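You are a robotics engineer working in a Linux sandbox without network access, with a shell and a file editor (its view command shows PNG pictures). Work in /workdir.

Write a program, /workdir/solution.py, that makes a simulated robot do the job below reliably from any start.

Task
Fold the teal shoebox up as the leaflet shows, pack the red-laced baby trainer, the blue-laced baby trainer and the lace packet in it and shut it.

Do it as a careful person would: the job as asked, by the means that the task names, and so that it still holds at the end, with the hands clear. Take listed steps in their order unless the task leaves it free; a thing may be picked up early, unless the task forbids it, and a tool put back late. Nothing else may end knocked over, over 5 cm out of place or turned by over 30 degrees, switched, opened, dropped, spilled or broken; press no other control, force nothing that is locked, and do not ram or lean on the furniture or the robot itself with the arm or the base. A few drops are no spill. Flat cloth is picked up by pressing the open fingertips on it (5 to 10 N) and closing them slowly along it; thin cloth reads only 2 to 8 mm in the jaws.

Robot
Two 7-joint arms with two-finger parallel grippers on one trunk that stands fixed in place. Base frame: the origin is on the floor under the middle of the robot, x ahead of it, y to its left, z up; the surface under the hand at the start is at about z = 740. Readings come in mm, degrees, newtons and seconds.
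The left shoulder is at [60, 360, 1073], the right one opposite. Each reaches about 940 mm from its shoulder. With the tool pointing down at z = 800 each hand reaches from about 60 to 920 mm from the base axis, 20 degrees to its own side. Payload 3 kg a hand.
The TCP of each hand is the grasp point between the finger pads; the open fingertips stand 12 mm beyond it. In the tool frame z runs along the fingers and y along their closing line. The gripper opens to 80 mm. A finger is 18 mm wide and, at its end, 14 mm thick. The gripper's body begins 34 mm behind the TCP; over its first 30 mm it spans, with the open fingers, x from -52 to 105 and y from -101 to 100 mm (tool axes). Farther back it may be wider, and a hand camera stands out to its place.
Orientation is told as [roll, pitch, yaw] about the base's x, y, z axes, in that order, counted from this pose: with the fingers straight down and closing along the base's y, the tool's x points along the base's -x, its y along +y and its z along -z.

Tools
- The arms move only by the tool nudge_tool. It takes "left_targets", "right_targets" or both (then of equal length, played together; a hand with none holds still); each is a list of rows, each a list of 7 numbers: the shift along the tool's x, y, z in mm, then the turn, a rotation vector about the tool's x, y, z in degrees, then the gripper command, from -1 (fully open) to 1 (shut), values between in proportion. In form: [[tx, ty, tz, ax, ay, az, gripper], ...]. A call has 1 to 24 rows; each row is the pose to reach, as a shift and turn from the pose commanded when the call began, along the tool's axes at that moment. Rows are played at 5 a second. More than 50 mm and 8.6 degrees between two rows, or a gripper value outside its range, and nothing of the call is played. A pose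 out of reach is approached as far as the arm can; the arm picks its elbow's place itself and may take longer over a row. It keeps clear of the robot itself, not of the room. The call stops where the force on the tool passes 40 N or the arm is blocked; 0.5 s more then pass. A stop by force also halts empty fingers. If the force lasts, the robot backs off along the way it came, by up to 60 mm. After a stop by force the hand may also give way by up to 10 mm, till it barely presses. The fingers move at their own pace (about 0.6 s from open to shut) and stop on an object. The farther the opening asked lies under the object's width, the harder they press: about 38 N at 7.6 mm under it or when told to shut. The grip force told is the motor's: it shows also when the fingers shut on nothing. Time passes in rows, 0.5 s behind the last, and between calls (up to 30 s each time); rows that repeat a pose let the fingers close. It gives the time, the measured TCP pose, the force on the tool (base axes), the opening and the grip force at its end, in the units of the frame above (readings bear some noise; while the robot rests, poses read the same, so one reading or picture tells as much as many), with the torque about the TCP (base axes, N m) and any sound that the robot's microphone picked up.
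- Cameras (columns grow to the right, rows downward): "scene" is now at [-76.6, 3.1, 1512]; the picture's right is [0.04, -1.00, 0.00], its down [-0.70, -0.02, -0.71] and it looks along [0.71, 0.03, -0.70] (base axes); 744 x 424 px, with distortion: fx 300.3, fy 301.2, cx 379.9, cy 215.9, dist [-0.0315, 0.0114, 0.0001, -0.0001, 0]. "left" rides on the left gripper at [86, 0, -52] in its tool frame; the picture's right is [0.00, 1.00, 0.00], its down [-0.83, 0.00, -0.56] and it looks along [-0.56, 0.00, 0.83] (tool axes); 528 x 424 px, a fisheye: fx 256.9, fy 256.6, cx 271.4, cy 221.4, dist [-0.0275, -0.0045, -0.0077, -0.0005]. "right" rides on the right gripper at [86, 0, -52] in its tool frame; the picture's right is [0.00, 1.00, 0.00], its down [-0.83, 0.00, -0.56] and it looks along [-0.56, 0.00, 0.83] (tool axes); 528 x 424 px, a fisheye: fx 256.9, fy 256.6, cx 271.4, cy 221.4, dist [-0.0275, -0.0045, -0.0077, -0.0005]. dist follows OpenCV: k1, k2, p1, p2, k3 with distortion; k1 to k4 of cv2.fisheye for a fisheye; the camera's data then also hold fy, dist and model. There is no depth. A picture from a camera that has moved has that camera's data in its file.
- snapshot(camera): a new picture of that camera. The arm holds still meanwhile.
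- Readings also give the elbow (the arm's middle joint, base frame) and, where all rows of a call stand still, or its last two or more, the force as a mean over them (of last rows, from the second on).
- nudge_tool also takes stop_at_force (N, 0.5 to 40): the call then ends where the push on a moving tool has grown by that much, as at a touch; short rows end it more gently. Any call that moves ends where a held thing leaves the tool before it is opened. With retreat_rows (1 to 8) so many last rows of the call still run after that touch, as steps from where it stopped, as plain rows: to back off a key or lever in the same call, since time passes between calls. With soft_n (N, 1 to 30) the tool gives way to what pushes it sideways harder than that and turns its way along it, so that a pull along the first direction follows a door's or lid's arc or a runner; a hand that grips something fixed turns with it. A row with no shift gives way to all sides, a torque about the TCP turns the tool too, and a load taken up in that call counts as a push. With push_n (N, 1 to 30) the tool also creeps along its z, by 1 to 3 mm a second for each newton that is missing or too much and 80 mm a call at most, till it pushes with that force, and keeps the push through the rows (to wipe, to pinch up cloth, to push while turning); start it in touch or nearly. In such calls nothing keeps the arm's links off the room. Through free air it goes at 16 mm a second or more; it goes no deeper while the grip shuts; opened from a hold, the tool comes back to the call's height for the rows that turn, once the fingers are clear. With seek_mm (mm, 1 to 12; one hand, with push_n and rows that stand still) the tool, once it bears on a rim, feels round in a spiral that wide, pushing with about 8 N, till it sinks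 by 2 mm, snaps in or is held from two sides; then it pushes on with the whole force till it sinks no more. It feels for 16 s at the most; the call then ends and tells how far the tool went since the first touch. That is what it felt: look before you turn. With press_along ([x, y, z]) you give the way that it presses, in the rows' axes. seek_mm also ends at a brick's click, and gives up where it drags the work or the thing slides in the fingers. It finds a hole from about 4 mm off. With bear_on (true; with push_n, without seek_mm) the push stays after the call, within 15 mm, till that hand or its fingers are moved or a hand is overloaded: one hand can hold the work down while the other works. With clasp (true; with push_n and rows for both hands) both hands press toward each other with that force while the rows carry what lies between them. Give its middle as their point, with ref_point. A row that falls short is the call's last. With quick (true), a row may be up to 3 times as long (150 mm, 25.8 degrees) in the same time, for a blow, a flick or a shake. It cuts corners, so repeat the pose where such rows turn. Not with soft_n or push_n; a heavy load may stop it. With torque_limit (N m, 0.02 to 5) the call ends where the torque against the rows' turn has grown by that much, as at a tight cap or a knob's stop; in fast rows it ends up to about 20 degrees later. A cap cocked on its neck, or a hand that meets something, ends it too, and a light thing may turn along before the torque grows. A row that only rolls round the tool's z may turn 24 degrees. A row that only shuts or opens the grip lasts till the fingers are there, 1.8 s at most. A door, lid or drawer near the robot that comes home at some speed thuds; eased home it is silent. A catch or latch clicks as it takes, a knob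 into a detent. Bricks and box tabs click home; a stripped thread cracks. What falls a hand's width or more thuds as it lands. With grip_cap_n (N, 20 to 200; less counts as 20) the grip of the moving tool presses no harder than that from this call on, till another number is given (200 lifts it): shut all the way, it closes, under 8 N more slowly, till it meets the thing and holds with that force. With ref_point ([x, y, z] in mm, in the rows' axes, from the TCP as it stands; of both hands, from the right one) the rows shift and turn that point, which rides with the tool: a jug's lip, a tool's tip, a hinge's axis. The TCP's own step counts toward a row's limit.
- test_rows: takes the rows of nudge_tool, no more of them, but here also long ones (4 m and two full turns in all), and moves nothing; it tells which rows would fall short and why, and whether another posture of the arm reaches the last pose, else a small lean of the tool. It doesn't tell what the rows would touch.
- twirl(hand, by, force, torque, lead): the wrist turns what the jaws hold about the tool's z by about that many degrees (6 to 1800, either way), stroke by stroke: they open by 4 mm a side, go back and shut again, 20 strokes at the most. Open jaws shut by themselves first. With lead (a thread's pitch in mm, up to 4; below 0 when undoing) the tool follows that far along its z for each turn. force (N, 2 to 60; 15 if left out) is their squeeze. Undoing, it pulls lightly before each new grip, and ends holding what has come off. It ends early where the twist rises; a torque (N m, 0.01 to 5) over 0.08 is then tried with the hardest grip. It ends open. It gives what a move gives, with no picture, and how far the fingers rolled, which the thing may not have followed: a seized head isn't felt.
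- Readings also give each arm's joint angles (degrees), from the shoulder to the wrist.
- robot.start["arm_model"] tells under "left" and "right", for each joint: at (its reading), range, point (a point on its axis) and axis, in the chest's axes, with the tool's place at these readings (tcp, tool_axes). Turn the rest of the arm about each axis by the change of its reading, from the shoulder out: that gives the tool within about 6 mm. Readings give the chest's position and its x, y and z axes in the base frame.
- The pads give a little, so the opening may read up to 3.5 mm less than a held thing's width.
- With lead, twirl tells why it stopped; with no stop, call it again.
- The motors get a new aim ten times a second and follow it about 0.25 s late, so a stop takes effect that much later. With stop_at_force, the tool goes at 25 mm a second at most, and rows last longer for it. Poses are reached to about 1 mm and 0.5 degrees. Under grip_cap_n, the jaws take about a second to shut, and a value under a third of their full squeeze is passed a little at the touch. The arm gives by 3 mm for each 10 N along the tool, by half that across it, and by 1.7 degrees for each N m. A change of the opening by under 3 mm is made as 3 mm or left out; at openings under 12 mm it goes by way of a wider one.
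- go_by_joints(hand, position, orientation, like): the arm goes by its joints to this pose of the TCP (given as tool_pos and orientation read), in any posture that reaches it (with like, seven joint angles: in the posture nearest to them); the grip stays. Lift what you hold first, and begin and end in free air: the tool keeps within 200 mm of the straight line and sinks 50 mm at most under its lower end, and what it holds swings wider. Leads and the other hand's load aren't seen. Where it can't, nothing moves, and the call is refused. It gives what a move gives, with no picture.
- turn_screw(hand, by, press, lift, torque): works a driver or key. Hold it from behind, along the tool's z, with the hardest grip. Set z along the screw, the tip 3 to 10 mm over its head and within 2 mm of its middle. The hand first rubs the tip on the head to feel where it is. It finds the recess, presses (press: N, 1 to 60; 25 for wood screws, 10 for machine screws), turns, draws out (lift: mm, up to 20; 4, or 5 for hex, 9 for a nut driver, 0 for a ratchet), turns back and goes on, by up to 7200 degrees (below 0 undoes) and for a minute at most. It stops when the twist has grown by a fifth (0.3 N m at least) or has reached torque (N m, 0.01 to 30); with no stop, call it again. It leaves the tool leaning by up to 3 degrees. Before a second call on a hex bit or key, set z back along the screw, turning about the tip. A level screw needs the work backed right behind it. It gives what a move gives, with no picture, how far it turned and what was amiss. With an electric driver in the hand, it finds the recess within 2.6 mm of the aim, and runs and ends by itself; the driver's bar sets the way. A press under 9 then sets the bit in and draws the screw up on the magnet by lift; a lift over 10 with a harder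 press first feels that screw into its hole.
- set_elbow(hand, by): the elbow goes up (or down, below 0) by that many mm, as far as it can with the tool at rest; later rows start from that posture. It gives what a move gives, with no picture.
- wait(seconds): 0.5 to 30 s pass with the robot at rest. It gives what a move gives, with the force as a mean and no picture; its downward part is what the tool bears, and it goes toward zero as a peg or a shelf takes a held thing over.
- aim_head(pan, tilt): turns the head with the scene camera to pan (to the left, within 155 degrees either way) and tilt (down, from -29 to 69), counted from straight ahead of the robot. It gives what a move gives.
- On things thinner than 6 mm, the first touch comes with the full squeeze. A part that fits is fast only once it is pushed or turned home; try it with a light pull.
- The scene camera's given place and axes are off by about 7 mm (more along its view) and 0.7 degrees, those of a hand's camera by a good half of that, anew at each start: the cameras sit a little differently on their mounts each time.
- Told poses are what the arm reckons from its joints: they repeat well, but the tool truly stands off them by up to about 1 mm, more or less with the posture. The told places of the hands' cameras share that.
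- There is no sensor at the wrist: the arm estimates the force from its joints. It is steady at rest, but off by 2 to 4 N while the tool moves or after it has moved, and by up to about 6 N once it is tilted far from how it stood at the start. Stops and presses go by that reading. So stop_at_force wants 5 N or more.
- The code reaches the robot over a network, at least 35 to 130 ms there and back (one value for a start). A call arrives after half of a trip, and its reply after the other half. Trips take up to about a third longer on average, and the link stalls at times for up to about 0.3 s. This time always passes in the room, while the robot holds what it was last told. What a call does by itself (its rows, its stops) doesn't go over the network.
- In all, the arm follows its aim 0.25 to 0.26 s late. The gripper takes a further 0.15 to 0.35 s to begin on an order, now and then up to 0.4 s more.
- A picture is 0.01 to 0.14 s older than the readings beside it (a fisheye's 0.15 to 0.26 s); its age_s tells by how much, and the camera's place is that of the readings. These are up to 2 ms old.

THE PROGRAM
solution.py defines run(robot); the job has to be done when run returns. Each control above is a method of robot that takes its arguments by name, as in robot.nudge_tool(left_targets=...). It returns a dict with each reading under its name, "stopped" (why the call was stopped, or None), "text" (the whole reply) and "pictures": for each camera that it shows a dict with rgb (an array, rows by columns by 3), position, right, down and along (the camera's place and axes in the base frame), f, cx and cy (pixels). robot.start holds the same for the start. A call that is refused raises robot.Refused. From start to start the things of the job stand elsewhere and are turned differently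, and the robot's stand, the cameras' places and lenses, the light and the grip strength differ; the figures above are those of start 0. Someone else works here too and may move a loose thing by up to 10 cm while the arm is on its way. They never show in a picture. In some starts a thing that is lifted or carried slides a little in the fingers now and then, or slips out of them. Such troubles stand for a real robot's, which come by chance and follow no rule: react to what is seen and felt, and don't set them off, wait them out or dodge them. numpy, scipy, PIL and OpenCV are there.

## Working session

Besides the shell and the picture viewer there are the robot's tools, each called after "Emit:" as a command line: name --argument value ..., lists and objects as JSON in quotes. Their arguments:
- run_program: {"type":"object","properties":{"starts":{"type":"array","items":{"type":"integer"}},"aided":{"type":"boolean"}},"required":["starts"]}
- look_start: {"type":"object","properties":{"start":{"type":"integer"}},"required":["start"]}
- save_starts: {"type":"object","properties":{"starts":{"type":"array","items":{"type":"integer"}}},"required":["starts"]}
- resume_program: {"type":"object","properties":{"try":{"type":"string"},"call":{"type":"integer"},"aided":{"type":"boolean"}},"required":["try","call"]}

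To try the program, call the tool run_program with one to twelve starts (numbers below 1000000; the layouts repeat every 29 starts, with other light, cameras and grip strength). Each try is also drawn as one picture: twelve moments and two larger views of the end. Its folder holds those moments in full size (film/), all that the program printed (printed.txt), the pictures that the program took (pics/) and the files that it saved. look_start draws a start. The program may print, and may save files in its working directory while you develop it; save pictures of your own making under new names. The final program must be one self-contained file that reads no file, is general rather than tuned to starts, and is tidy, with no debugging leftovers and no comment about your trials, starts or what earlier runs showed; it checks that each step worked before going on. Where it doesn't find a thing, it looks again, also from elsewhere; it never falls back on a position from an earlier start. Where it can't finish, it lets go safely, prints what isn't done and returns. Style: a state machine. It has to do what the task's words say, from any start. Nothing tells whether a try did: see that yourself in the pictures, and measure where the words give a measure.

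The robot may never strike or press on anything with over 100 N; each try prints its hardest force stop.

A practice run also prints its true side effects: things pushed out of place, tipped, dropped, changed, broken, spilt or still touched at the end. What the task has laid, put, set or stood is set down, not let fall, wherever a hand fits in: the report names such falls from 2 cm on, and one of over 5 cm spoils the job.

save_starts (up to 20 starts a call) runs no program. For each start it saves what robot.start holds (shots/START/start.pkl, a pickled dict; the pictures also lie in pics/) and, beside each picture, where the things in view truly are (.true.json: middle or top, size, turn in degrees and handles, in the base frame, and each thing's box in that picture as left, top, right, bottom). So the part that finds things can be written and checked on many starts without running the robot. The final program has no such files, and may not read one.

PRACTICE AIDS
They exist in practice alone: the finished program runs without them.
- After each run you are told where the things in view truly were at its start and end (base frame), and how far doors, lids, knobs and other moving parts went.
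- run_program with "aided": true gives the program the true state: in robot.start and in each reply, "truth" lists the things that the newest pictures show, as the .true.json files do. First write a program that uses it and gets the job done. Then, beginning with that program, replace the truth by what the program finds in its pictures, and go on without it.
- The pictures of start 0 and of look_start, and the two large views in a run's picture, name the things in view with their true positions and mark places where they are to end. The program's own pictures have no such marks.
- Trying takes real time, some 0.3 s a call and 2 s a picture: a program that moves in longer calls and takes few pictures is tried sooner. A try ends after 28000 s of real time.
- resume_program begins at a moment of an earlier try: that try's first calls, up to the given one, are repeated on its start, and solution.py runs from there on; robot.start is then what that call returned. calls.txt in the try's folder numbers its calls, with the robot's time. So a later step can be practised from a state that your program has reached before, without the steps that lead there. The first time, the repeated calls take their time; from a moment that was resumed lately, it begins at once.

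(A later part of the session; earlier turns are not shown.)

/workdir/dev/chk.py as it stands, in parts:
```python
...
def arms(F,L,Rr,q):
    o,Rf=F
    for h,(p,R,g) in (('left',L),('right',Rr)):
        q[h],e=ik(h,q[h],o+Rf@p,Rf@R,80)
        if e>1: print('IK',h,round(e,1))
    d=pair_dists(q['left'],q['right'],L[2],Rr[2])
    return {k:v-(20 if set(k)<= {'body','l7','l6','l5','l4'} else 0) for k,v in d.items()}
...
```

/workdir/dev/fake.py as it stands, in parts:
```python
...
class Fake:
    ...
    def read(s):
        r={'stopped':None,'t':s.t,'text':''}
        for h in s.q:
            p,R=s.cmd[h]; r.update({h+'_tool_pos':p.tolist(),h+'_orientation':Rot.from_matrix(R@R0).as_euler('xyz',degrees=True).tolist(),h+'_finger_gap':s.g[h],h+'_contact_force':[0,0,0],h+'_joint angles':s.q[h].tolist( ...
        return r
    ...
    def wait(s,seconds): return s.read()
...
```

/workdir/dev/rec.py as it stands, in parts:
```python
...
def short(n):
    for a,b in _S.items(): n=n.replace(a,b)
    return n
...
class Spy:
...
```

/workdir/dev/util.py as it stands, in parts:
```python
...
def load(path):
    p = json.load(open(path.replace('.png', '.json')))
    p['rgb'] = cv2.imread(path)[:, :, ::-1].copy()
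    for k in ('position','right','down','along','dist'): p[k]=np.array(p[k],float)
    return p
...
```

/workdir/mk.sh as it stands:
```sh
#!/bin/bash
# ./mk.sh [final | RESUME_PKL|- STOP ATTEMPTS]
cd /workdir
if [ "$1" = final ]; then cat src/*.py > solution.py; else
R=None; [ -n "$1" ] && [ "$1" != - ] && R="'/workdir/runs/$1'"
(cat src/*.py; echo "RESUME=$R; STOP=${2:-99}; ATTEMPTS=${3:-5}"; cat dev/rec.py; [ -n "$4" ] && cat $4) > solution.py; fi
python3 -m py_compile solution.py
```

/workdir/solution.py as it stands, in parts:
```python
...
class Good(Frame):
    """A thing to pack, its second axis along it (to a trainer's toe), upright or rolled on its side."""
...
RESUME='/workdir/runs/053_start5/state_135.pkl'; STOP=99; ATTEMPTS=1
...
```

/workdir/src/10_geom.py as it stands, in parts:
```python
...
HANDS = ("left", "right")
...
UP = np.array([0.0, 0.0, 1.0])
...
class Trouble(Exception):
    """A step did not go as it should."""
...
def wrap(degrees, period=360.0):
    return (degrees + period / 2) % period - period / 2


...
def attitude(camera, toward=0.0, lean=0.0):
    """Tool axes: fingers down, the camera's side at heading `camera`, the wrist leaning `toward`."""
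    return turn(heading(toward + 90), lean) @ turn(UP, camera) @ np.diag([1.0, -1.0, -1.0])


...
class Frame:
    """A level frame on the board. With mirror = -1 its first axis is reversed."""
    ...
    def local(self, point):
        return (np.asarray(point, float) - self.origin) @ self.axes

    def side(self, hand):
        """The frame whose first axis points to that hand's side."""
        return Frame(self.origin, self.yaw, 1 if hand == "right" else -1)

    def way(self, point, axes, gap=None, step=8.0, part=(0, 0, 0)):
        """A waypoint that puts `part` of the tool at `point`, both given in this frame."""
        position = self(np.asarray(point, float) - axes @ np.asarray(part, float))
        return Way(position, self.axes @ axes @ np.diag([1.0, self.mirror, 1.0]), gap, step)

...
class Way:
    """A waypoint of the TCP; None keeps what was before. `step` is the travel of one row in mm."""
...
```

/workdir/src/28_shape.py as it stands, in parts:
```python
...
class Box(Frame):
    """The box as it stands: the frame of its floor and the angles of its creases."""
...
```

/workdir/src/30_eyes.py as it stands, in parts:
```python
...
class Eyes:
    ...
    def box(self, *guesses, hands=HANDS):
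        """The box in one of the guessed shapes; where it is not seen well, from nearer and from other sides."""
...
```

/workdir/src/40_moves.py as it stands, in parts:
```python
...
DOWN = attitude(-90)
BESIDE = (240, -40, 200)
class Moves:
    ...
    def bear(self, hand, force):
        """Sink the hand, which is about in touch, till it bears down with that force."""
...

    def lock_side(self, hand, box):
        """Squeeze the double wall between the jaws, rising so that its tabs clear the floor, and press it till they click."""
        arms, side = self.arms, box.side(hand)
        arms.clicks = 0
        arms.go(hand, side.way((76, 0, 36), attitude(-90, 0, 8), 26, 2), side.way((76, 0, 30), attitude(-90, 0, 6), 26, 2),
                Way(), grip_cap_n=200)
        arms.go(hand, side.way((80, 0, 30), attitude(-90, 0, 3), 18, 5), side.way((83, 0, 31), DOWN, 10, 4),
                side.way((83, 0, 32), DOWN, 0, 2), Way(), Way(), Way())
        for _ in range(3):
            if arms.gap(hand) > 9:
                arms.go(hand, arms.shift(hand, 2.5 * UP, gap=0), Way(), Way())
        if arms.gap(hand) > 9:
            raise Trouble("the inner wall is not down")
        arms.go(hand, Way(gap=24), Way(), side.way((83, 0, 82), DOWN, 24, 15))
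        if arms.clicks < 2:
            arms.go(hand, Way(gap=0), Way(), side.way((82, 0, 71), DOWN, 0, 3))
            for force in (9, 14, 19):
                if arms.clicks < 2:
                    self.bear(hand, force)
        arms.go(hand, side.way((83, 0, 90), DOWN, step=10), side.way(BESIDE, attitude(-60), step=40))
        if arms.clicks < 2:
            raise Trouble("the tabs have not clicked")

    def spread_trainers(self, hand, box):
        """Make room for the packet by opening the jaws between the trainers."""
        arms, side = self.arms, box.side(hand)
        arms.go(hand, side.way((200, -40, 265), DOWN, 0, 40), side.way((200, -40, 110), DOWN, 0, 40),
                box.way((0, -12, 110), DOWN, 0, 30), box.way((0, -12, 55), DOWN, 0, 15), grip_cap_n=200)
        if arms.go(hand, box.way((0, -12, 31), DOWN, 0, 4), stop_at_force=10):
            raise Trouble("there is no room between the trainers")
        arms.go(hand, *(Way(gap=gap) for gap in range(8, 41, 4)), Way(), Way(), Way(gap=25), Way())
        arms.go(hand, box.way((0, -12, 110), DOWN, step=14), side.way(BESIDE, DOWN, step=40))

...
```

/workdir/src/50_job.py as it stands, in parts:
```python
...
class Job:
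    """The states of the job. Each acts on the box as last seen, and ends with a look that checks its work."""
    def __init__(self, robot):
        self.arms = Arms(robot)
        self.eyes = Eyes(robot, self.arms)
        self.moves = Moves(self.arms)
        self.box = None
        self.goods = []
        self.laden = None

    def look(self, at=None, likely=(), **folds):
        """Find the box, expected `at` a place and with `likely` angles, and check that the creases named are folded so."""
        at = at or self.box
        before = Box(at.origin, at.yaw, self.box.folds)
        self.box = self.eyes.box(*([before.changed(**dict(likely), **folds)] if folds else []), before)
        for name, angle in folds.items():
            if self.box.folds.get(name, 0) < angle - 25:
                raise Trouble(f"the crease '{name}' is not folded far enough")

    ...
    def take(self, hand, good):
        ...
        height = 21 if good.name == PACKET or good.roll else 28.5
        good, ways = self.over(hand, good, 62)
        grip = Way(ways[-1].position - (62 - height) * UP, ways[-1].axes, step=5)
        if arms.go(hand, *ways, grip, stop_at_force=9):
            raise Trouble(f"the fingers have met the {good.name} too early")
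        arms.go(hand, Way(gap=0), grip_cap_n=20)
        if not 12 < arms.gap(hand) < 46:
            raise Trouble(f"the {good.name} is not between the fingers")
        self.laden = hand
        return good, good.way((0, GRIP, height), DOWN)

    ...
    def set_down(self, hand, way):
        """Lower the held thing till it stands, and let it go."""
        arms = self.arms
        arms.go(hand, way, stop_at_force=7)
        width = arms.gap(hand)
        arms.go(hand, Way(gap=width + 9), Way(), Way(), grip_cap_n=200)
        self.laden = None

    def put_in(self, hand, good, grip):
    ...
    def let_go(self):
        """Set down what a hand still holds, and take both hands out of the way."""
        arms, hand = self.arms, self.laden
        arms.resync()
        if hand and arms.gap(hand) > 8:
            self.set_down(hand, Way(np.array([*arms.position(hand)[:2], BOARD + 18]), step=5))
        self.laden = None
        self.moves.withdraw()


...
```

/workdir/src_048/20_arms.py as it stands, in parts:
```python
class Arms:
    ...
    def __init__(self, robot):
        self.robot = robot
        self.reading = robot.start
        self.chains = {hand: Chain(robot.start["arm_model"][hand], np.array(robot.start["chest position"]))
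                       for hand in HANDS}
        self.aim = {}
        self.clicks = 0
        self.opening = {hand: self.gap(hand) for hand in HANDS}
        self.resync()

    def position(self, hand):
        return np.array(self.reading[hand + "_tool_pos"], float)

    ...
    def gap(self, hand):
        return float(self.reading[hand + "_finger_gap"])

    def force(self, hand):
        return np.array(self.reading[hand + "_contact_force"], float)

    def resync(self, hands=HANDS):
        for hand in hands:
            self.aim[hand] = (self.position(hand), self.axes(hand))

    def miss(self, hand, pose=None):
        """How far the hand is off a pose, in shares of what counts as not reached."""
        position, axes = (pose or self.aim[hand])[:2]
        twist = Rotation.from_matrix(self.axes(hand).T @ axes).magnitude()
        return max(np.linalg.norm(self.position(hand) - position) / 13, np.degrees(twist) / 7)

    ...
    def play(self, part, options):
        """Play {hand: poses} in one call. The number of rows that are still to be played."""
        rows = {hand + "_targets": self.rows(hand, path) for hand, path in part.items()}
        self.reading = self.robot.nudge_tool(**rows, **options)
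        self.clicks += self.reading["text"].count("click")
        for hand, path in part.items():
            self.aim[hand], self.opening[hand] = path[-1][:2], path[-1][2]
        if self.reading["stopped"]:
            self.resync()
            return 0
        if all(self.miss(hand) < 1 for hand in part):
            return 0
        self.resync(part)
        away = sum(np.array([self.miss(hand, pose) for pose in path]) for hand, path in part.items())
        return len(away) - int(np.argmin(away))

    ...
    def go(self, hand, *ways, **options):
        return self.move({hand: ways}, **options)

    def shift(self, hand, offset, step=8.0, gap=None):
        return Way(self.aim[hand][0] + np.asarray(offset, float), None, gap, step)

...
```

View /workdir/runs/054_start5/film.png

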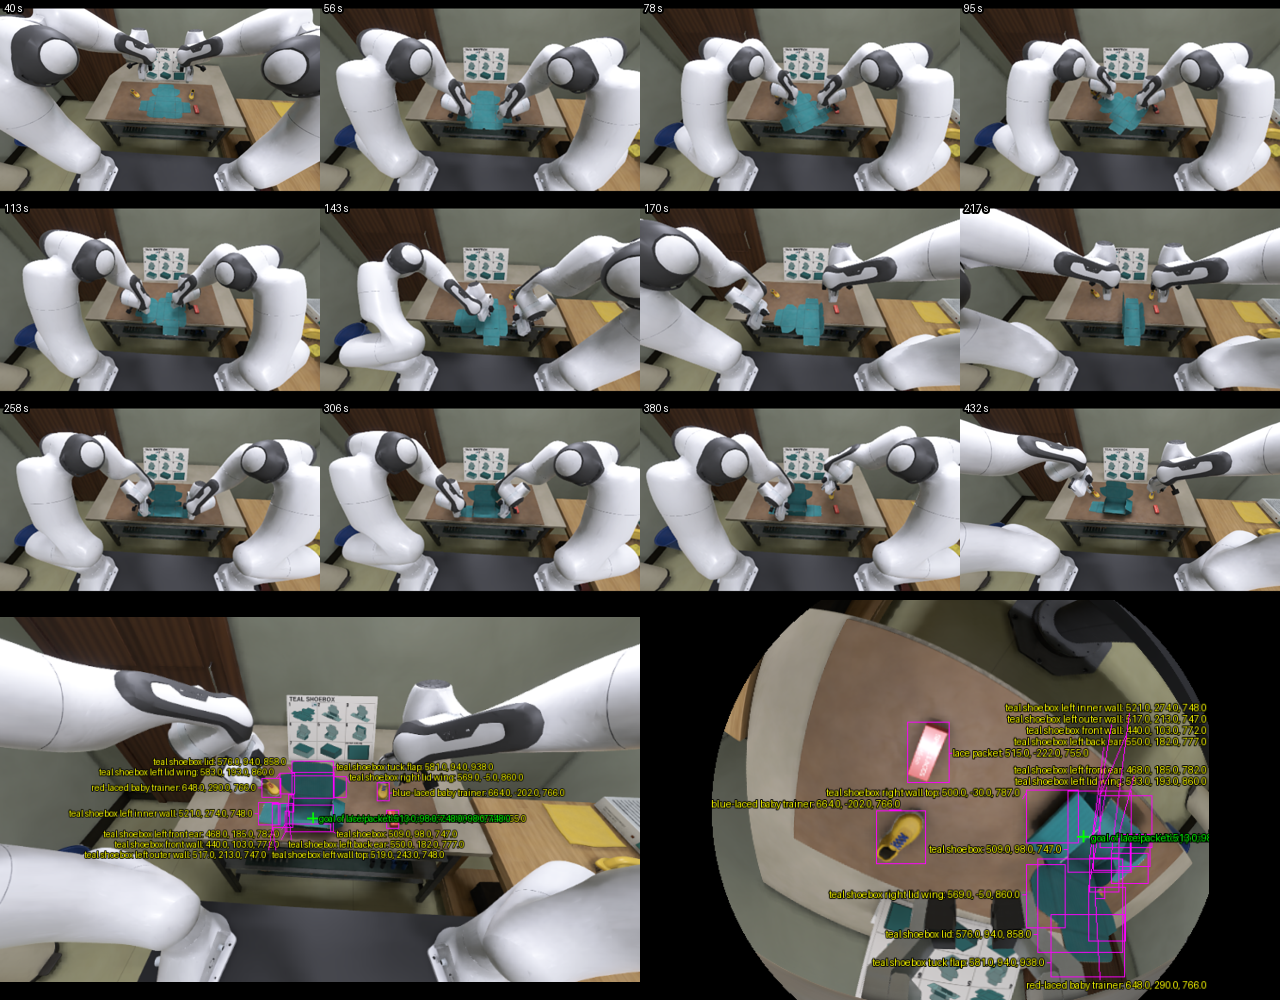

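```bash
cd /workdir && cat > dev/trace.py <<'E'
def tell(job,tag='',cams=('scene','right','left'),names=None):
    r=job.eyes.robot._r; T={}
    for c in cams: T.update({t['name']:t for t in r.snapshot(camera=c).get('truth',[])})
    b=T.get('teal shoebox'); A=job.arms
    print('>>',tag,(job.box.local(b['centre'])[:2].round().tolist(),round(wrap(b['yaw']-job.box.yaw)),b['tilt']) if b else None,' '.join(f"{short(n)}={t['now']:.0f}" for n,t in sorted(T.items()) if 'now' in t and abs(t['now'])>3 and (not names or short(n) in names)),
          *[f"|{h[0]}{job.box.local(A.position(h)).round().astype(int).tolist()}F{A.force(h).round().astype(int).tolist()}g{A.gap(h):.1f}".replace(' ','') for h in HANDS],'clicks',A.clicks)
    return T
def setup(robot,n,box=None,opening=None):
    D=pickle.load(open(RESUME,'rb')); spy=Spy(robot,D['first'],n); job=Job(spy); e=job.eyes
    e.mounts.update(D['mounts']); e.edge=Frame(*D['edge']); job.box=Box(*D['box']); job.goods=[Good(*x) for x in D['goods']]
    if box: job.box=Box(box[:2],box[2],job.box.folds)
    if opening: job.arms.opening=dict(zip(HANDS,opening))
    return job
def traced(job,**k):
    mv=job.arms.move
    def f(*a,**o):
        try: return mv(*a,**o)
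        finally: tell(job,job.eyes.robot.n,**k)
    job.arms.move=f
E
cat > /tmp/x2.py <<'E'
def run(robot):
    job=setup(robot,222,(496,100,-89.9),(0,32)); traced(job,cams=('scene','right')); tell(job)
    try: job.moves.lock_side('right',job.box)
    except Trouble as e: print(e)
E
cat dev/trace.py /tmp/x2.py > /tmp/x.py; ./mk.sh 054_start5/state_194.pkl 99 1 /tmp/x.py
```

```text
(no output)
```

Emit:
resume_program --try "054_start5" --call 222 --aided true

```text
start 5: the program ran to its end; ended at 427 s after 36 calls; force stops 0; side effects: baby box front is still touched; picture: runs/055_start5/film.png
truly, at the start (base frame, mm): teal shoebox middle [535.0, 25.0, 747.0], turned -90.0 degrees; red-laced baby trainer middle [647.0, 289.0, 766.0], turned 143.0 degrees; teal shoebox inside top [539.0, 25.0, 748.0], turned -90.0 degrees; blue-laced baby trainer middle [664.0, -202.0, 766.0], turned 73.0 degrees; lace packet middle [514.0, -222.0, 755.0], turned -84.0 degrees; teal shoebox right inner wall middle [535.0, -151.0, 747.0], turned to -0.0 degrees (shut 90.0, open 0.0); teal shoebox left back ear middle [618.0, 133.0, 747.0], turned to 0.0 degrees (shut 90.0, open 0.0); teal shoebox left inner wall middle [535.0, 201.0, 747.0], turned to -0.0 degrees (shut 90.0, open 0.0); teal shoebox left wall top middle [535.0, 170.0, 747.0], turned to -0.0 degrees (shut 90.0, open 0.0); teal shoebox right wall top middle [535.0, -120.0, 747.0], turned to -0.0 degrees (shut 90.0, open 0.0); teal shoebox left lid wing middle [705.0, 124.0, 747.0], turned to 0.0 degrees (shut 90.0, open 0.0); teal shoebox left outer wall middle [535.0, 139.0, 747.0], turned to 0.0 degrees (shut 90.0, open 0.0); teal shoebox right outer wall middle [535.0,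 -89.0, 747.0], turned to 0.0 degrees (shut 90.0, open 0.0); teal shoebox right front ear middle [452.0, -83.0, 747.0], turned to -0.0 degrees (shut 90.0, open 0.0); teal shoebox right back ear middle [618.0, -83.0, 747.0], turned to 0.0 degrees (shut 90.0, open 0.0); teal shoebox back wall middle [620.0, 25.0, 747.0], turned to -0.0 degrees (shut 90.0, open 0.0)
truly, at the end (base frame, mm): teal shoebox middle [497.0, 99.0, 747.0], turned -90.0 degrees; teal shoebox inside top [501.0, 99.0, 748.0], turned -90.0 degrees; blue-laced baby trainer middle [664.0, -202.0, 766.0], turned 73.0 degrees; lace packet middle [515.0, -222.0, 755.0], turned -84.0 degrees; teal shoebox left front ear middle [465.0, 182.0, 774.0], turned to 90.1 degrees (shut 90.0, open 0.0); teal shoebox front wall middle [441.0, 99.0, 775.0], turned to 89.9 degrees (shut 90.0, open 0.0); teal shoebox left outer wall middle [497.0, 213.0, 747.0], turned to 0.6 degrees (shut 90.0, open 0.0); teal shoebox left back ear middle [531.0, 185.0, 776.0], turned to 82.7 degrees (shut 90.0, open 0.0); teal shoebox left wall top middle [497.0, 244.0, 748.0], turned to 0.4 degrees (shut 90.0, open 0.0); teal shoebox back wall middle [555.0, 99.0, 775.0], turned to 84.7 degrees (shut 90.0, open 0.0); teal shoebox left inner wall middle [497.0, 274.0, 748.0], turned to 0.2 degrees (shut 90.0, open 0.0); teal shoebox left lid wing middle [561.0, 197.0, 860.0], turned to 0.0 degrees (shut 90.0, open 0.0); teal shoebox right inner wall middle [497.0, 18.0, 778.0], turned to 105.1 degrees (shut 90.0, open 0.0); teal shoebox lid middle [561.0, 99.0, 859.0], turned to 2.7 degrees (shut 90.0, open 0.0); teal shoebox right wall top middle [497.0, 15.0, 805.0], turned to 73.3 degrees (shut 90.0, open 0.0); teal shoebox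 right outer wall middle [497.0, 13.0, 776.0], turned to 89.6 degrees (shut 90.0, open 0.0)
truly, parts that move: teal shoebox right inner wall turns from 90 (shut) to 0 (open) degrees: -0 at the start, -0 to 105.6 on the way, 105.1 at the end; teal shoebox left back ear turns from 90 (shut) to 0 (open) degrees: 0 at the start, -11.6 to 162.6 on the way, 82.7 at the end; teal shoebox left inner wall turns from 90 (shut) to 0 (open) degrees: -0 at the start, -0 to 0.7 on the way, 0.2 at the end; teal shoebox left wall top turns from 90 (shut) to 0 (open) degrees: -0 at the start, -0.1 to 0.4 on the way, 0.4 at the end; teal shoebox right wall top turns from 90 (shut) to 0 (open) degrees: -0 at the start, -0.1 to 93.6 on the way, 73.3 at the end; teal shoebox left lid wing turns from 90 (shut) to 0 (open) degrees: 0 at the start, 0 to 0 on the way, 0 at the end; teal shoebox left outer wall turns from 90 (shut) to 0 (open) degrees: 0 at the start, -2 to 9 on the way, 0.6 at the end; teal shoebox right outer wall turns from 90 (shut) to 0 (open) degrees: 0 at the start, -1.5 to 90.5 on the way, 89.6 at the end
>>  ([1.0, 1.0], 0, 0) back=84 front=90 Lbe=83 Lfe=90 Rbe=90 Rfe=91 Rin=52 Rout=90 Rtop=85 |l[-55,-55,42]F[0,1,-1]g1.9 |r[74,1,40]F[1,-1,2]g32.2 clicks 0
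>> 223 ([1.0, 1.0], 0, 0) back=85 front=90 Lbe=83 Lfe=90 Rfe=91 Rin=60 Rout=90 Rtop=94 |l[-55,-55,42]F[0,0,-1]g1.9 |r[76,0,31]F[0,-1,3]g25.6 clicks 0
>> 224 ([0.0, 1.0], 0, 0) back=85 front=90 Lbe=83 Lfe=90 Rfe=90 Rin=104 Rout=90 Rtop=76 |l[-55,-55,43]F[-2,2,0]g1.9 |r[84,0,32]F[0,-2,0]g6.3 clicks 0
>> 225 ([1.0, 1.0], 0, 0) back=85 front=90 Lbe=83 Lfe=90 Rfe=90 Rin=106 Rout=90 Rtop=73 |l[-55,-55,42]F[0,0,0]g1.9 |r[83,-1,82]F[0,0,1]g24.3 clicks 0
>> 226 ([1.0, 1.0], 0, 0) back=85 front=90 Lbe=83 Lfe=90 Rfe=90 Rin=105 Rout=90 Rtop=73 |l[-55,-55,42]F[0,1,-1]g1.9 |r[82,0,72]F[-2,0,4]g0.0 clicks 0
>> 227 ([1.0, 1.0], 0, 0) back=85 front=90 Lbe=83 Lfe=90 Rfe=90 Rin=105 Rout=90 Rtop=73 |l[-55,-55,42]F[0,1,-1]g1.9 |r[82,0,72]F[-2,-1,6]g0.0 clicks 0
>> 228 ([1.0, 1.0], 0, 0) back=85 front=90 Lbe=83 Lfe=90 Rfe=90 Rin=105 Rout=90 Rtop=73 |l[-55,-55,42]F[0,1,-1]g1.9 |r[81,0,72]F[-3,-1,8]g0.0 clicks 0
>> 229 ([1.0, 1.0], 0, 0) back=85 front=90 Lbe=83 Lfe=90 Rfe=90 Rin=105 Rout=90 Rtop=74 |l[-55,-55,42]F[0,1,-1]g1.9 |r[82,0,72]F[-4,-1,10]g0.0 clicks 0
>> 230 ([1.0, 1.0], 0, 0) back=85 front=90 Lbe=83 Lfe=90 Rfe=90 Rin=105 Rout=90 Rtop=73 |l[-55,-55,42]F[0,1,-1]g1.9 |r[81,0,72]F[-4,-2,12]g0.0 clicks 0
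>> 231 ([1.0, 1.0], 0, 0) back=85 front=90 Lbe=83 Lfe=90 Rfe=90 Rin=105 Rout=90 Rtop=74 |l[-55,-55,42]F[0,1,-1]g1.9 |r[81,0,72]F[-3,-1,14]g0.0 clicks 0
>> 232 ([1.0, 1.0], 0, 0) back=85 front=90 Lbe=83 Lfe=90 Rfe=90 Rin=106 Rout=90 Rtop=73 |l[-55,-55,42]F[0,1,-1]g1.9 |r[81,0,72]F[-4,-1,17]g0.0 clicks 0
>> 233 ([1.0, 1.0], 0, 0) back=85 front=90 Lbe=83 Lfe=90 Rfe=90 Rin=105 Rout=90 Rtop=73 |l[-54,-55,42]F[-1,1,-1]g1.9 |r[240,-40,200]F[0,0,0]g0.0 clicks 0
the tabs have not clicked
```

```bash
cd /workdir && cat > /tmp/x2.py <<'E'
def run(robot):
    job=setup(robot,222,(496,100,-89.9),(0,32)); arms=job.arms; hand='right'; side=job.box.side(hand)
    arms.go(hand, side.way((76, 0, 36), attitude(-90, 0, 8), 26, 2), side.way((76, 0, 30), attitude(-90, 0, 6), 26, 2), Way(), grip_cap_n=200)
    traced(job,cams=('scene','right'),names=('Rin','Rtop','Rout','back'))
    arms.go(hand, side.way((80, 0, 30), attitude(-90, 0, 3), 18, 5))
    arms.go(hand, side.way((83, 0, 31), DOWN, 10, 4))
    arms.go(hand, side.way((83, 0, 32), DOWN, 0, 2), Way(), Way(), Way())
    for i in range(9):
        if arms.clicks>=2 or arms.force(hand)[2]>30: break
        arms.go(hand, arms.shift(hand,-1.5*UP))
    arms.go(hand, Way(gap=24), Way(), side.way((83, 0, 82), DOWN, 24, 15))
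E
cat dev/trace.py /tmp/x2.py > /tmp/x.py; ./mk.sh 054_start5/state_194.pkl 99 1 /tmp/x.py
```

```text
(no output)
```

Emit:
resume_program --try "054_start5" --call 222 --aided true

```text
start 5: the program ran to its end; ended at 428 s after 40 calls; force stops 0; side effects: baby box front is still touched; picture: runs/056_start5/film.png
truly, at the start (base frame, mm): teal shoebox middle [535.0, 25.0, 747.0], turned -90.0 degrees; red-laced baby trainer middle [647.0, 289.0, 766.0], turned 143.0 degrees; teal shoebox inside top [539.0, 25.0, 748.0], turned -90.0 degrees; blue-laced baby trainer middle [664.0, -202.0, 766.0], turned 73.0 degrees; lace packet middle [514.0, -222.0, 755.0], turned -84.0 degrees; teal shoebox right inner wall middle [535.0, -151.0, 747.0], turned to -0.0 degrees (shut 90.0, open 0.0); teal shoebox left back ear middle [618.0, 133.0, 747.0], turned to 0.0 degrees (shut 90.0, open 0.0); teal shoebox left inner wall middle [535.0, 201.0, 747.0], turned to -0.0 degrees (shut 90.0, open 0.0); teal shoebox left wall top middle [535.0, 170.0, 747.0], turned to -0.0 degrees (shut 90.0, open 0.0); teal shoebox right wall top middle [535.0, -120.0, 747.0], turned to -0.0 degrees (shut 90.0, open 0.0); teal shoebox left lid wing middle [705.0, 124.0, 747.0], turned to 0.0 degrees (shut 90.0, open 0.0); teal shoebox left outer wall middle [535.0, 139.0, 747.0], turned to 0.0 degrees (shut 90.0, open 0.0); teal shoebox right outer wall middle [535.0, -89.0, 747.0], turned to 0.0 degrees (shut 90.0, open 0.0); teal shoebox right front ear middle [452.0, -83.0, 747.0], turned to -0.0 degrees (shut 90.0, open 0.0); teal shoebox right back ear middle [618.0, -83.0, 747.0], turned to 0.0 degrees (shut 90.0, open 0.0); teal shoebox back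 wall middle [620.0, 25.0, 747.0], turned to -0.0 degrees (shut 90.0, open 0.0)
truly, at the end (base frame, mm): teal shoebox middle [497.0, 99.0, 747.0], turned -90.0 degrees; red-laced baby trainer middle [648.0, 290.0, 766.0], turned 143.0 degrees; teal shoebox inside top [501.0, 99.0, 748.0], turned -90.0 degrees; blue-laced baby trainer middle [664.0, -202.0, 766.0], turned 73.0 degrees; lace packet middle [515.0, -222.0, 755.0], turned -84.0 degrees; teal shoebox right wall top middle [497.0, 15.0, 804.0], turned to 87.5 degrees (shut 90.0, open 0.0); teal shoebox left front ear middle [465.0, 182.0, 774.0], turned to 90.1 degrees (shut 90.0, open 0.0); teal shoebox right inner wall middle [497.0, 17.0, 776.0], turned to 92.9 degrees (shut 90.0, open 0.0); teal shoebox right outer wall middle [497.0, 13.0, 776.0], turned to 89.6 degrees (shut 90.0, open 0.0); teal shoebox front wall middle [441.0, 99.0, 775.0], turned to 89.9 degrees (shut 90.0, open 0.0); teal shoebox right front ear middle [465.0, 15.0, 774.0], turned to 89.5 degrees (shut 90.0, open 0.0); teal shoebox right back ear middle [530.0, 15.0, 775.0], turned to 89.5 degrees (shut 90.0, open 0.0); teal shoebox right lid wing middle [555.0, 0.0, 861.0], turned to 1.5 degrees (shut 90.0, open 0.0); teal shoebox left outer wall middle [497.0, 213.0, 747.0], turned to 0.5 degrees (shut 90.0, open 0.0); teal shoebox left back ear middle [530.0, 185.0, 775.0], turned to 82.7 degrees (shut 90.0, open 0.0); teal shoebox lid middle [556.0, 99.0, 859.0], turned to 2.7 degrees (shut 90.0, open 0.0)
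truly, parts that move: teal shoebox right inner wall turns from 90 (shut) to 0 (open) degrees: -0 at the start, -0 to 101.7 on the way, 92.9 at the end; teal shoebox left back ear turns from 90 (shut) to 0 (open) degrees: 0 at the start, 0 to 82.7 on the way, 82.7 at the end; teal shoebox left inner wall turns from 90 (shut) to 0 (open) degrees: -0 at the start, -0 to -0 on the way, -0 at the end; teal shoebox left wall top turns from 90 (shut) to 0 (open) degrees: -0 at the start, -0 to 0.4 on the way, 0.4 at the end; teal shoebox right wall top turns from 90 (shut) to 0 (open) degrees: -0 at the start, -0 to 96.9 on the way, 87.5 at the end; teal shoebox left lid wing turns from 90 (shut) to 0 (open) degrees: 0 at the start, 0 to 0 on the way, 0 at the end; teal shoebox left outer wall turns from 90 (shut) to 0 (open) degrees: 0 at the start, 0 to 0.7 on the way, 0.5 at the end; teal shoebox right outer wall turns from 90 (shut) to 0 (open) degrees: 0 at the start, 0 to 90.4 on the way, 89.6 at the end
>> 224 ([1.0, 1.0], 0, 0) back=85 Rin=68 Rout=89 Rtop=97 |l[-54,-55,43]F[-1,-1,0]g1.9 |r[80,0,30]F[0,0,0]g17.6 clicks 0
   TEXT 225 stopped in row 1 (right hand): the held thing left the tool; the commanded pose is now the measured one
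>> 225 ([1.0, 1.0], 0, 0) back=85 Rin=101 Rout=90 Rtop=75 |l[-55,-55,42]F[0,-1,0]g1.9 |r[83,0,31]F[0,-1,1]g9.6 clicks 0
>> 226 ([1.0, 1.0], 0, 0) back=85 Rin=102 Rout=90 Rtop=79 |l[-55,-55,43]F[-1,2,0]g1.9 |r[84,0,32]F[0,-3,1]g6.5 clicks 0
>> 227 ([0.0, 1.0], 0, 0) back=85 Rin=102 Rout=90 Rtop=79 |l[-56,-55,42]F[0,2,0]g1.9 |r[83,0,31]F[0,-3,1]g6.5 clicks 0
>> 228 ([0.0, 1.0], 0, 0) back=85 Rin=102 Rout=90 Rtop=79 |l[-56,-55,42]F[0,2,-1]g1.9 |r[83,0,31]F[-2,-6,5]g6.5 clicks 0
>> 229 ([0.0, 1.0], 0, 0) back=85 Rin=102 Rout=90 Rtop=79 |l[-56,-55,42]F[0,2,0]g1.9 |r[83,0,31]F[0,-4,6]g6.5 clicks 0
>> 230 ([0.0, 1.0], 0, 0) back=85 Rin=102 Rout=90 Rtop=79 |l[-56,-55,43]F[0,3,0]g1.9 |r[83,0,31]F[-1,-5,11]g6.5 clicks 0
>> 231 ([0.0, 1.0], 0, 0) back=85 Rin=102 Rout=90 Rtop=79 |l[-56,-55,43]F[0,3,-1]g1.9 |r[83,1,31]F[-2,-6,13]g6.5 clicks 0
>> 232 ([0.0, 1.0], 0, 0) back=85 Rin=102 Rout=90 Rtop=79 |l[-56,-55,43]F[0,3,-1]g1.9 |r[83,1,31]F[-4,-8,18]g6.5 clicks 0
>> 233 ([0.0, 1.0], 0, 0) back=85 Rin=101 Rout=90 Rtop=79 |l[-56,-55,43]F[0,3,-1]g1.9 |r[83,1,31]F[-4,-8,20]g6.5 clicks 0
>> 234 ([0.0, 1.0], 0, 0) back=85 Rin=95 Rout=90 Rtop=85 |l[-56,-55,43]F[0,3,-1]g1.9 |r[83,1,30]F[-6,-9,24]g6.5 clicks 0
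   TEXT 235 heard: click, click
>> 235 ([-1.0, 1.0], 0, 0) back=85 Rin=93 Rout=90 Rtop=88 |l[-56,-55,43]F[0,3,-1]g1.9 |r[83,1,30]F[-6,-10,25]g6.5 clicks 2
>> 236 ([1.0, 1.0], 0, 0) back=87 Rin=93 Rout=90 Rtop=88 |l[-55,-55,42]F[1,-1,0]g1.9 |r[83,0,82]F[1,0,0]g24.4 clicks 2
```

```bash
cd /workdir && python3 - <<'E'
p='src/40_moves.py'; s=open(p).read()
a=s.index("    def lock_side"); b=s.index("    def spread_trainers")
s=s[:a]+'''    def lock_side(self, hand, box):
        """Squeeze the double wall between the jaws, rising so that its tabs clear the floor, and push it down till they click."""
        arms, side = self.arms, box.side(hand)
        arms.clicks = 0
        arms.go(hand, side.way((76, 0, 36), attitude(-90, 0, 8), 26, 2), side.way((76, 0, 30), attitude(-90, 0, 6), 26, 2),
                Way(), grip_cap_n=200)
        for along in (0, 18, 0):
            arms.go(hand, side.way((80, along, 30), attitude(-90, 0, 3), 18, 5), side.way((83, along, 31), DOWN, 10, 4),
                    side.way((83, along, 32), DOWN, 0, 2), Way(), Way(), Way())
            for _ in range(3):
                if arms.gap(hand) > 9:
                    arms.go(hand, arms.shift(hand, 2.5 * UP, gap=0), Way(), Way())
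            for _ in range(12):
                push = np.linalg.norm(arms.force(hand))
                if arms.clicks < 2 and arms.gap(hand) < 9 and push < 34:
                    arms.go(hand, arms.shift(hand, -UP * (3 if push < 18 else 1.5)))
            arms.go(hand, side.way((83, along, 32), DOWN, step=6), Way(gap=18), Way())
            if arms.clicks >= 2:
                arms.go(hand, side.way((83, along, 90), DOWN, 24, 15), side.way(BESIDE, attitude(-60), step=40))
                return
        raise Trouble("the tabs have not clicked")

'''+s[b:]
open(p,'w').write(s)

p='src/20_arms.py'; s=open(p).read()
s=s.replace("""        self.clicks = 0
""","""        self.clicks = 0
        self.laden = None
""",1)
s=s.replace("""        if self.reading["stopped"]:
            self.resync()
            return 0
        if all(self.miss(hand) < 1 for hand in part):
            return 0
        self.resync(part)
""","""        if not self.reading["stopped"] and all(self.miss(hand) < 1 for hand in part):
            return 0
        self.resync(HANDS if self.reading["stopped"] else part)
""")
s=s.replace("""            if self.reading["stopped"]:
                if "stop_at_force" in options or "left the tool" in self.reading["stopped"]:
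                    return True
                raise Trouble(f"the arm was stopped: {self.reading['stopped']}")
            shortfalls += left > 0
""","""            stopped = self.reading["stopped"] or ""
            if "left the tool" in stopped:
                if self.laden:
                    raise Trouble("the thing has slipped out of the fingers")
            elif stopped:
                if "stop_at_force" in options:
                    return True
                raise Trouble(f"the arm was stopped: {stopped}")
            shortfalls += left > 0
""")
open(p,'w').write(s)
p='src/50_job.py'; s=open(p).read()
s=s.replace("        self.laden = None\n\n    def look","\n    def look")
s=s.replace("        self.laden = hand\n","        arms.laden = hand\n")
s=s.replace("""        arms.go(hand, way, stop_at_force=7)
        width = arms.gap(hand)
        arms.go(hand, Way(gap=width + 9), Way(), Way(), grip_cap_n=200)
        self.laden = None
""","""        arms.go(hand, way, stop_at_force=7)
        arms.laden = None
        arms.go(hand, Way(gap=arms.gap(hand) + 9), Way(), Way(), grip_cap_n=200)
""")
s=s.replace("arms, hand = self.arms, self.laden","arms, hand = self.arms, self.arms.laden").replace("        self.laden = None\n        self.moves.withdraw","        arms.laden = None\n        self.moves.withdraw")
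open(p,'w').write(s)
E
grep -n laden src/*.py; ./mk.sh 054_start5/state_194.pkl 99 1
```

```text
src/20_arms.py:13:        self.laden = None
src/20_arms.py:85:                if self.laden:
src/50_job.py:179:        arms.laden = hand
src/50_job.py:193:        arms.laden = None
src/50_job.py:262:        arms, hand = self.arms, self.arms.laden
src/50_job.py:266:        arms.laden = None
```

Emit:
resume_program --try "054_start5" --call 194 --aided true

```text
start 5: the program ran to its end; ended at 427 s after 43 calls; force stops 1, the hardest at 95 N; side effects: none; picture: runs/057_start5/film.png
truly, at the start (base frame, mm): teal shoebox middle [535.0, 25.0, 747.0], turned -90.0 degrees; red-laced baby trainer middle [647.0, 289.0, 766.0], turned 143.0 degrees; teal shoebox inside top [539.0, 25.0, 748.0], turned -90.0 degrees; blue-laced baby trainer middle [664.0, -202.0, 766.0], turned 73.0 degrees; lace packet middle [514.0, -222.0, 755.0], turned -84.0 degrees; teal shoebox right inner wall middle [535.0, -151.0, 747.0], turned to -0.0 degrees (shut 90.0, open 0.0); teal shoebox left back ear middle [618.0, 133.0, 747.0], turned to 0.0 degrees (shut 90.0, open 0.0); teal shoebox left inner wall middle [535.0, 201.0, 747.0], turned to -0.0 degrees (shut 90.0, open 0.0); teal shoebox left wall top middle [535.0, 170.0, 747.0], turned to -0.0 degrees (shut 90.0, open 0.0); teal shoebox right wall top middle [535.0, -120.0, 747.0], turned to -0.0 degrees (shut 90.0, open 0.0); teal shoebox left lid wing middle [705.0, 124.0, 747.0], turned to 0.0 degrees (shut 90.0, open 0.0); teal shoebox left outer wall middle [535.0, 139.0, 747.0], turned to 0.0 degrees (shut 90.0, open 0.0); teal shoebox right outer wall middle [535.0, -89.0, 747.0], turned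 to 0.0 degrees (shut 90.0, open 0.0); teal shoebox right front ear middle [452.0, -83.0, 747.0], turned to -0.0 degrees (shut 90.0, open 0.0); teal shoebox right back ear middle [618.0, -83.0, 747.0], turned to 0.0 degrees (shut 90.0, open 0.0); teal shoebox back wall middle [620.0, 25.0, 747.0], turned to -0.0 degrees (shut 90.0, open 0.0)
truly, at the end (base frame, mm): teal shoebox middle [500.0, 102.0, 747.0], turned -89.0 degrees; red-laced baby trainer middle [648.0, 290.0, 766.0], turned 143.0 degrees; teal shoebox inside top [504.0, 102.0, 748.0], turned -89.0 degrees; blue-laced baby trainer middle [664.0, -202.0, 766.0], turned 73.0 degrees; lace packet middle [515.0, -222.0, 755.0], turned -84.0 degrees; teal shoebox tuck flap middle [558.0, 103.0, 939.0], turned to 4.3 degrees (shut 90.0, open 0.0); teal shoebox right lid wing middle [560.0, 4.0, 861.0], turned to 1.5 degrees (shut 90.0, open 0.0); teal shoebox left lid wing middle [558.0, 202.0, 861.0], turned to 0.0 degrees (shut 90.0, open 0.0); teal shoebox lid middle [559.0, 103.0, 859.0], turned to 2.7 degrees (shut 90.0, open 0.0); teal shoebox right wall top middle [501.0, 19.0, 804.0], turned to 91.7 degrees (shut 90.0, open 0.0); teal shoebox right outer wall middle [501.0, 16.0, 776.0], turned to 89.5 degrees (shut 90.0, open 0.0); teal shoebox right inner wall middle [501.0, 21.0, 776.0], turned to 88.6 degrees (shut 90.0, open 0.0); teal shoebox left front ear middle [468.0, 185.0, 774.0], turned to 90.0 degrees (shut 90.0, open 0.0); teal shoebox right back ear middle [534.0, 19.0, 775.0], turned to 89.5 degrees (shut 90.0, open 0.0); teal shoebox right front ear middle [469.0, 18.0, 774.0], turned to 89.5 degrees (shut 90.0, open 0.0); teal shoebox left back ear middle [532.0, 189.0, 775.0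], turned to 82.3 degrees (shut 90.0, open 0.0)
truly, parts that move: teal shoebox right inner wall turns from 90 (shut) to 0 (open) degrees: -0 at the start, -0 to 103.5 on the way, 88.6 at the end; teal shoebox left back ear turns from 90 (shut) to 0 (open) degrees: 0 at the start, -11.6 to 162.6 on the way, 82.3 at the end; teal shoebox left inner wall turns from 90 (shut) to 0 (open) degrees: -0 at the start, -0 to 0.7 on the way, 0.1 at the end; teal shoebox left wall top turns from 90 (shut) to 0 (open) degrees: -0 at the start, -0.1 to 0.4 on the way, 0.3 at the end; teal shoebox right wall top turns from 90 (shut) to 0 (open) degrees: -0 at the start, -0.1 to 97.4 on the way, 91.7 at the end; teal shoebox left lid wing turns from 90 (shut) to 0 (open) degrees: 0 at the start, 0 to 0 on the way, 0 at the end; teal shoebox left outer wall turns from 90 (shut) to 0 (open) degrees: 0 at the start, -2 to 9.6 on the way, 0.6 at the end; teal shoebox right outer wall turns from 90 (shut) to 0 (open) degrees: 0 at the start, -1.5 to 90.5 on the way, 89.5 at the end
== 5 roll and lock the right wall call 195 t340  
  box 207 [497. 101.] -89.7 ('err', [0.0, 0.7], 0.3) m0.043 front=64 back=64 lid=3/2 tuck=3/4 Lbe=88/83 Rbe=90/84 Lfe=95/90 Rfe=94/90
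   TEXT 232 heard: click, click
   TEXT 233 stopped in row 1 (right hand): the force on the tool passed its limit at 95 N (the readings are from after the
  TROUBLE at 233 ('l', [-57.0, -54.0, 44.0], [0.0, 1.0, -1.0], 1.9, [33, 18, -5, 145, 82, 24, -139]) ('r', [82.0, 3.0, 25.0], [-2.0, -0.0, 2.0], 6.5, [48, 35, -7, 119, 9, 26, 34])
Trying to roll and lock the right wall: the arm was stopped: stopped in row 1 (right hand): the force on the tool passed its limit at 95 N (the readings are from after the stop); the commanded pose is now the measured one.
Not done: roll and lock the right wall; roll and lock the left wall; pack the red-laced trainer; pack the blue-laced trainer; make room between the trainers; pack the lace packet; fold the wings in and shut the lid.
```

```bash
cd /workdir; tail -16 runs/057_start5/calls.txt; cat > /tmp/x2.py <<'E'
def run(robot):
    job=setup(robot,232,(497,101,-89.7),(0,0)); arms=job.arms; hand='right'; side=job.box.side(hand)
    print(robot.start['text'][:900])
    tell(job,'now',('scene','right'),('Rin','Rtop','Rout','back'))
    for i in range(3):
        arms.wait(); print(arms.reading['stopped']); tell(job,'wait',('scene','right'),('Rin','Rtop','Rout','back'))
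E
cat dev/trace.py /tmp/x2.py > /tmp/x.py; ./mk.sh 054_start5/state_194.pkl 99 1 /tmp/x.py
```

```text
222 404.8 s nudge_tool
223 407.2 s nudge_tool
224 409.2 s nudge_tool
225 411.1 s nudge_tool
226 411.9 s nudge_tool
227 412.7 s nudge_tool
228 413.5 s nudge_tool
229 414.3 s nudge_tool
230 415.1 s nudge_tool
231 415.9 s nudge_tool
232 416.8 s nudge_tool
233 417.8 s nudge_tool
234 420.2 s nudge_tool
235 423.2 s nudge_tool
236 425.2 s nudge_tool
237 427.4 s nudge_tool
```

Emit:
resume_program --try "057_start5" --call 232 --aided true

```text
start 5: the program ran to its end; ended at 421 s after 11 calls; force stops 0; side effects: baby box front is still touched; baby box right side is still touched; baby box right inner is still touched; picture: runs/058_start5/film.png
truly, at the start (base frame, mm): teal shoebox middle [535.0, 25.0, 747.0], turned -90.0 degrees; red-laced baby trainer middle [647.0, 289.0, 766.0], turned 143.0 degrees; teal shoebox inside top [539.0, 25.0, 748.0], turned -90.0 degrees; blue-laced baby trainer middle [664.0, -202.0, 766.0], turned 73.0 degrees; lace packet middle [514.0, -222.0, 755.0], turned -84.0 degrees; teal shoebox right inner wall middle [535.0, -151.0, 747.0], turned to -0.0 degrees (shut 90.0, open 0.0); teal shoebox left back ear middle [618.0, 133.0, 747.0], turned to 0.0 degrees (shut 90.0, open 0.0); teal shoebox left inner wall middle [535.0, 201.0, 747.0], turned to -0.0 degrees (shut 90.0, open 0.0); teal shoebox left wall top middle [535.0, 170.0, 747.0], turned to -0.0 degrees (shut 90.0, open 0.0); teal shoebox right wall top middle [535.0, -120.0, 747.0], turned to -0.0 degrees (shut 90.0, open 0.0); teal shoebox left lid wing middle [705.0, 124.0, 747.0], turned to 0.0 degrees (shut 90.0, open 0.0);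 teal shoebox left outer wall middle [535.0, 139.0, 747.0], turned to 0.0 degrees (shut 90.0, open 0.0); teal shoebox right outer wall middle [535.0, -89.0, 747.0], turned to 0.0 degrees (shut 90.0, open 0.0); teal shoebox right front ear middle [452.0, -83.0, 747.0], turned to -0.0 degrees (shut 90.0, open 0.0); teal shoebox right back ear middle [618.0, -83.0, 747.0], turned to 0.0 degrees (shut 90.0, open 0.0); teal shoebox back wall middle [620.0, 25.0, 747.0], turned to -0.0 degrees (shut 90.0, open 0.0)
truly, at the end (base frame, mm): teal shoebox middle [499.0, 103.0, 747.0], turned -89.0 degrees; red-laced baby trainer middle [648.0, 290.0, 766.0], turned 143.0 degrees; teal shoebox inside top [503.0, 103.0, 748.0], turned -89.0 degrees; blue-laced baby trainer middle [664.0, -202.0, 766.0], turned 73.0 degrees; lace packet middle [515.0, -222.0, 755.0], turned -84.0 degrees; teal shoebox right inner wall middle [501.0, 22.0, 776.0], turned to 92.9 degrees (shut 90.0, open 0.0); teal shoebox right outer wall middle [501.0, 17.0, 776.0], turned to 90.4 degrees (shut 90.0, open 0.0); teal shoebox right wall top middle [501.0, 20.0, 804.0], turned to 87.6 degrees (shut 90.0, open 0.0); teal shoebox right front ear middle [469.0, 18.0, 774.0], turned to 90.0 degrees (shut 90.0, open 0.0); teal shoebox right back ear middle [534.0, 20.0, 776.0], turned to 90.0 degrees (shut 90.0, open 0.0); teal shoebox left front ear middle [466.0, 185.0, 775.0], turned to 90.0 degrees (shut 90.0, open 0.0); teal shoebox front wall middle [443.0, 101.0, 775.0], turned to 89.6 degrees (shut 90.0, open 0.0); teal shoebox left outer wall middle [497.0, 217.0, 748.0], turned to 0.6 degrees (shut 90.0, open 0.0); teal shoebox left back ear middle [531.0, 190.0, 776.0], turned to 82.3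 degrees (shut 90.0, open 0.0); teal shoebox back wall middle [557.0, 104.0, 776.0], turned to 85.8 degrees (shut 90.0, open 0.0); teal shoebox right lid wing middle [562.0, 5.0, 860.0], turned to 1.5 degrees (shut 90.0, open 0.0)
truly, parts that move: teal shoebox right inner wall turns from 90 (shut) to 0 (open) degrees: -0 at the start, -0 to 103.5 on the way, 92.9 at the end; teal shoebox left back ear turns from 90 (shut) to 0 (open) degrees: 0 at the start, 0 to 83.2 on the way, 82.3 at the end; teal shoebox left inner wall turns from 90 (shut) to 0 (open) degrees: -0 at the start, -0 to 0.1 on the way, 0.1 at the end; teal shoebox left wall top turns from 90 (shut) to 0 (open) degrees: -0 at the start, -0.1 to 0.3 on the way, 0.3 at the end; teal shoebox right wall top turns from 90 (shut) to 0 (open) degrees: -0 at the start, -0 to 97.4 on the way, 87.6 at the end; teal shoebox left lid wing turns from 90 (shut) to 0 (open) degrees: 0 at the start, 0 to 0 on the way, 0 at the end; teal shoebox left outer wall turns from 90 (shut) to 0 (open) degrees: 0 at the start, 0 to 9.6 on the way, 0.6 at the end; teal shoebox right outer wall turns from 90 (shut) to 0 (open) degrees: 0 at the start, 0 to 90.5 on the way, 90.4 at the end
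t: 416.8
left_tool_pos: [441.7, 157.0, 789.6]
left_orientation: [0.1, -25.7, -89.3]
left_contact_force: [0.0, 3.2, -1.5]
left_moment: [0.25, -0.28, 0.18]
left_finger_gap: 1.9
left_finger_force: 30.0
left_joint angles: [33.1, 18.2, -4.9, 144.9, 81.8, 23.9, -138.9]
left_elbow: [211.9, 269.0, 1348.1]
right_tool_pos: [498.3, 18.8, 776.8]
right_orientation: [0.4, 0.0, 0.6]
right_contact_force: [-7.3, -6.5, 28.5]
right_moment: [-0.24, 0.02, 0.23]
right_finger_gap: 6.5
right_finger_force: 23.8
right_joint angles: [48.2, 34.2, -6.8, 119.3, 9.2, 26.7, 33.7]
right_elbow: [230.9, -183.8, 1288.0]
right joints allow a turn about the tool's z of: [90.0, -290.0]
chest position: [-0.5, -0.1, 1072.9]
chest axes: [[1.0, 0.0, 0.0006], [0.0, 1.0, 0.0001], [-0.0006, -0.0001, 1.0]]
head pan, tilt: [3.3, 48.2]
heard: click, click
>> now ([-1.0, 2.0], 1, 0) back=86 Rin=93 Rout=90 Rtop=88 |l[-56,-55,44]F[0,3,-2]g1.9 |r[82,1,31]F[-7,-6,28]g6.5 clicks 0
None
>> wait ([-1.0, 2.0], 1, 0) back=86 Rin=93 Rout=90 Rtop=88 |l[-56,-55,44]F[0,4,-1]g1.9 |r[82,1,31]F[-5,-6,28]g6.5 clicks 0
None
>> wait ([-2.0, 2.0], 1, 0) back=86 Rin=93 Rout=90 Rtop=88 |l[-56,-55,44]F[0,4,-1]g1.9 |r[82,1,31]F[-4,-6,28]g6.5 clicks 0
None
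>> wait ([-2.0, 2.0], 1, 0) back=86 Rin=93 Rout=90 Rtop=88 |l[-56,-55,44]F[0,4,-1]g1.9 |r[82,2,31]F[-4,-5,27]g6.5 clicks 0
```

```bash
cd /workdir && python3 - <<'E'
p='src/40_moves.py'; s=open(p).read()
a=s.index("    def lock_side"); b=s.index("    def spread_trainers")
s=s[:a]+'''    def lock_side(self, hand, box):
        """Squeeze the double wall shut, rising so that its tabs clear the floor, and press it with the palm till they click."""
        arms, side = self.arms, box.side(hand)
        arms.clicks = 0
        arms.go(hand, side.way((76, 0, 36), attitude(-90, 0, 8), 26, 2), side.way((76, 0, 30), attitude(-90, 0, 6), 26, 2),
                Way(), grip_cap_n=200)
        arms.go(hand, side.way((80, 0, 30), attitude(-90, 0, 3), 18, 5), side.way((83, 0, 31), DOWN, 10, 4),
                side.way((83, 0, 32), DOWN, 0, 2), Way(), Way(), Way())
        for _ in range(3):
            if arms.gap(hand) > 9:
                arms.go(hand, arms.shift(hand, 2.5 * UP, gap=0), Way(), Way())
        if arms.gap(hand) > 9:
            raise Trouble("the inner wall is not down")
        arms.go(hand, Way(gap=13), Way(), Way(), side.way((83, 0, 27), DOWN, step=2))
        for force in (9, 15, 21, 27, 32):
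            if arms.clicks < 2:
                self.bear(hand, force)
            if arms.clicks < 2:
                arms.go(hand, Way(gap=0), Way(), Way(), Way(gap=13), Way(), Way())
        arms.go(hand, side.way((83, 0, 32), DOWN, step=4), side.way((83, 0, 90), DOWN, 24, 15),
                side.way(BESIDE, attitude(-60), step=40))
        if arms.clicks < 2:
            raise Trouble("the tabs have not clicked")

'''+s[b:]
open(p,'w').write(s)
E
cat > /tmp/x2.py <<'E'
def run(robot):
    job=setup(robot,222,(496,100,-89.9),(0,32)); traced(job,cams=('scene','right'),names=('Rin','Rtop','Rout','back'))
    try: job.moves.lock_side('right',job.box)
    except Trouble as e: print(e)
E
cat dev/trace.py /tmp/x2.py > /tmp/x.py; ./mk.sh 054_start5/state_194.pkl 99 1 /tmp/x.py
```

```text
(no output)
```

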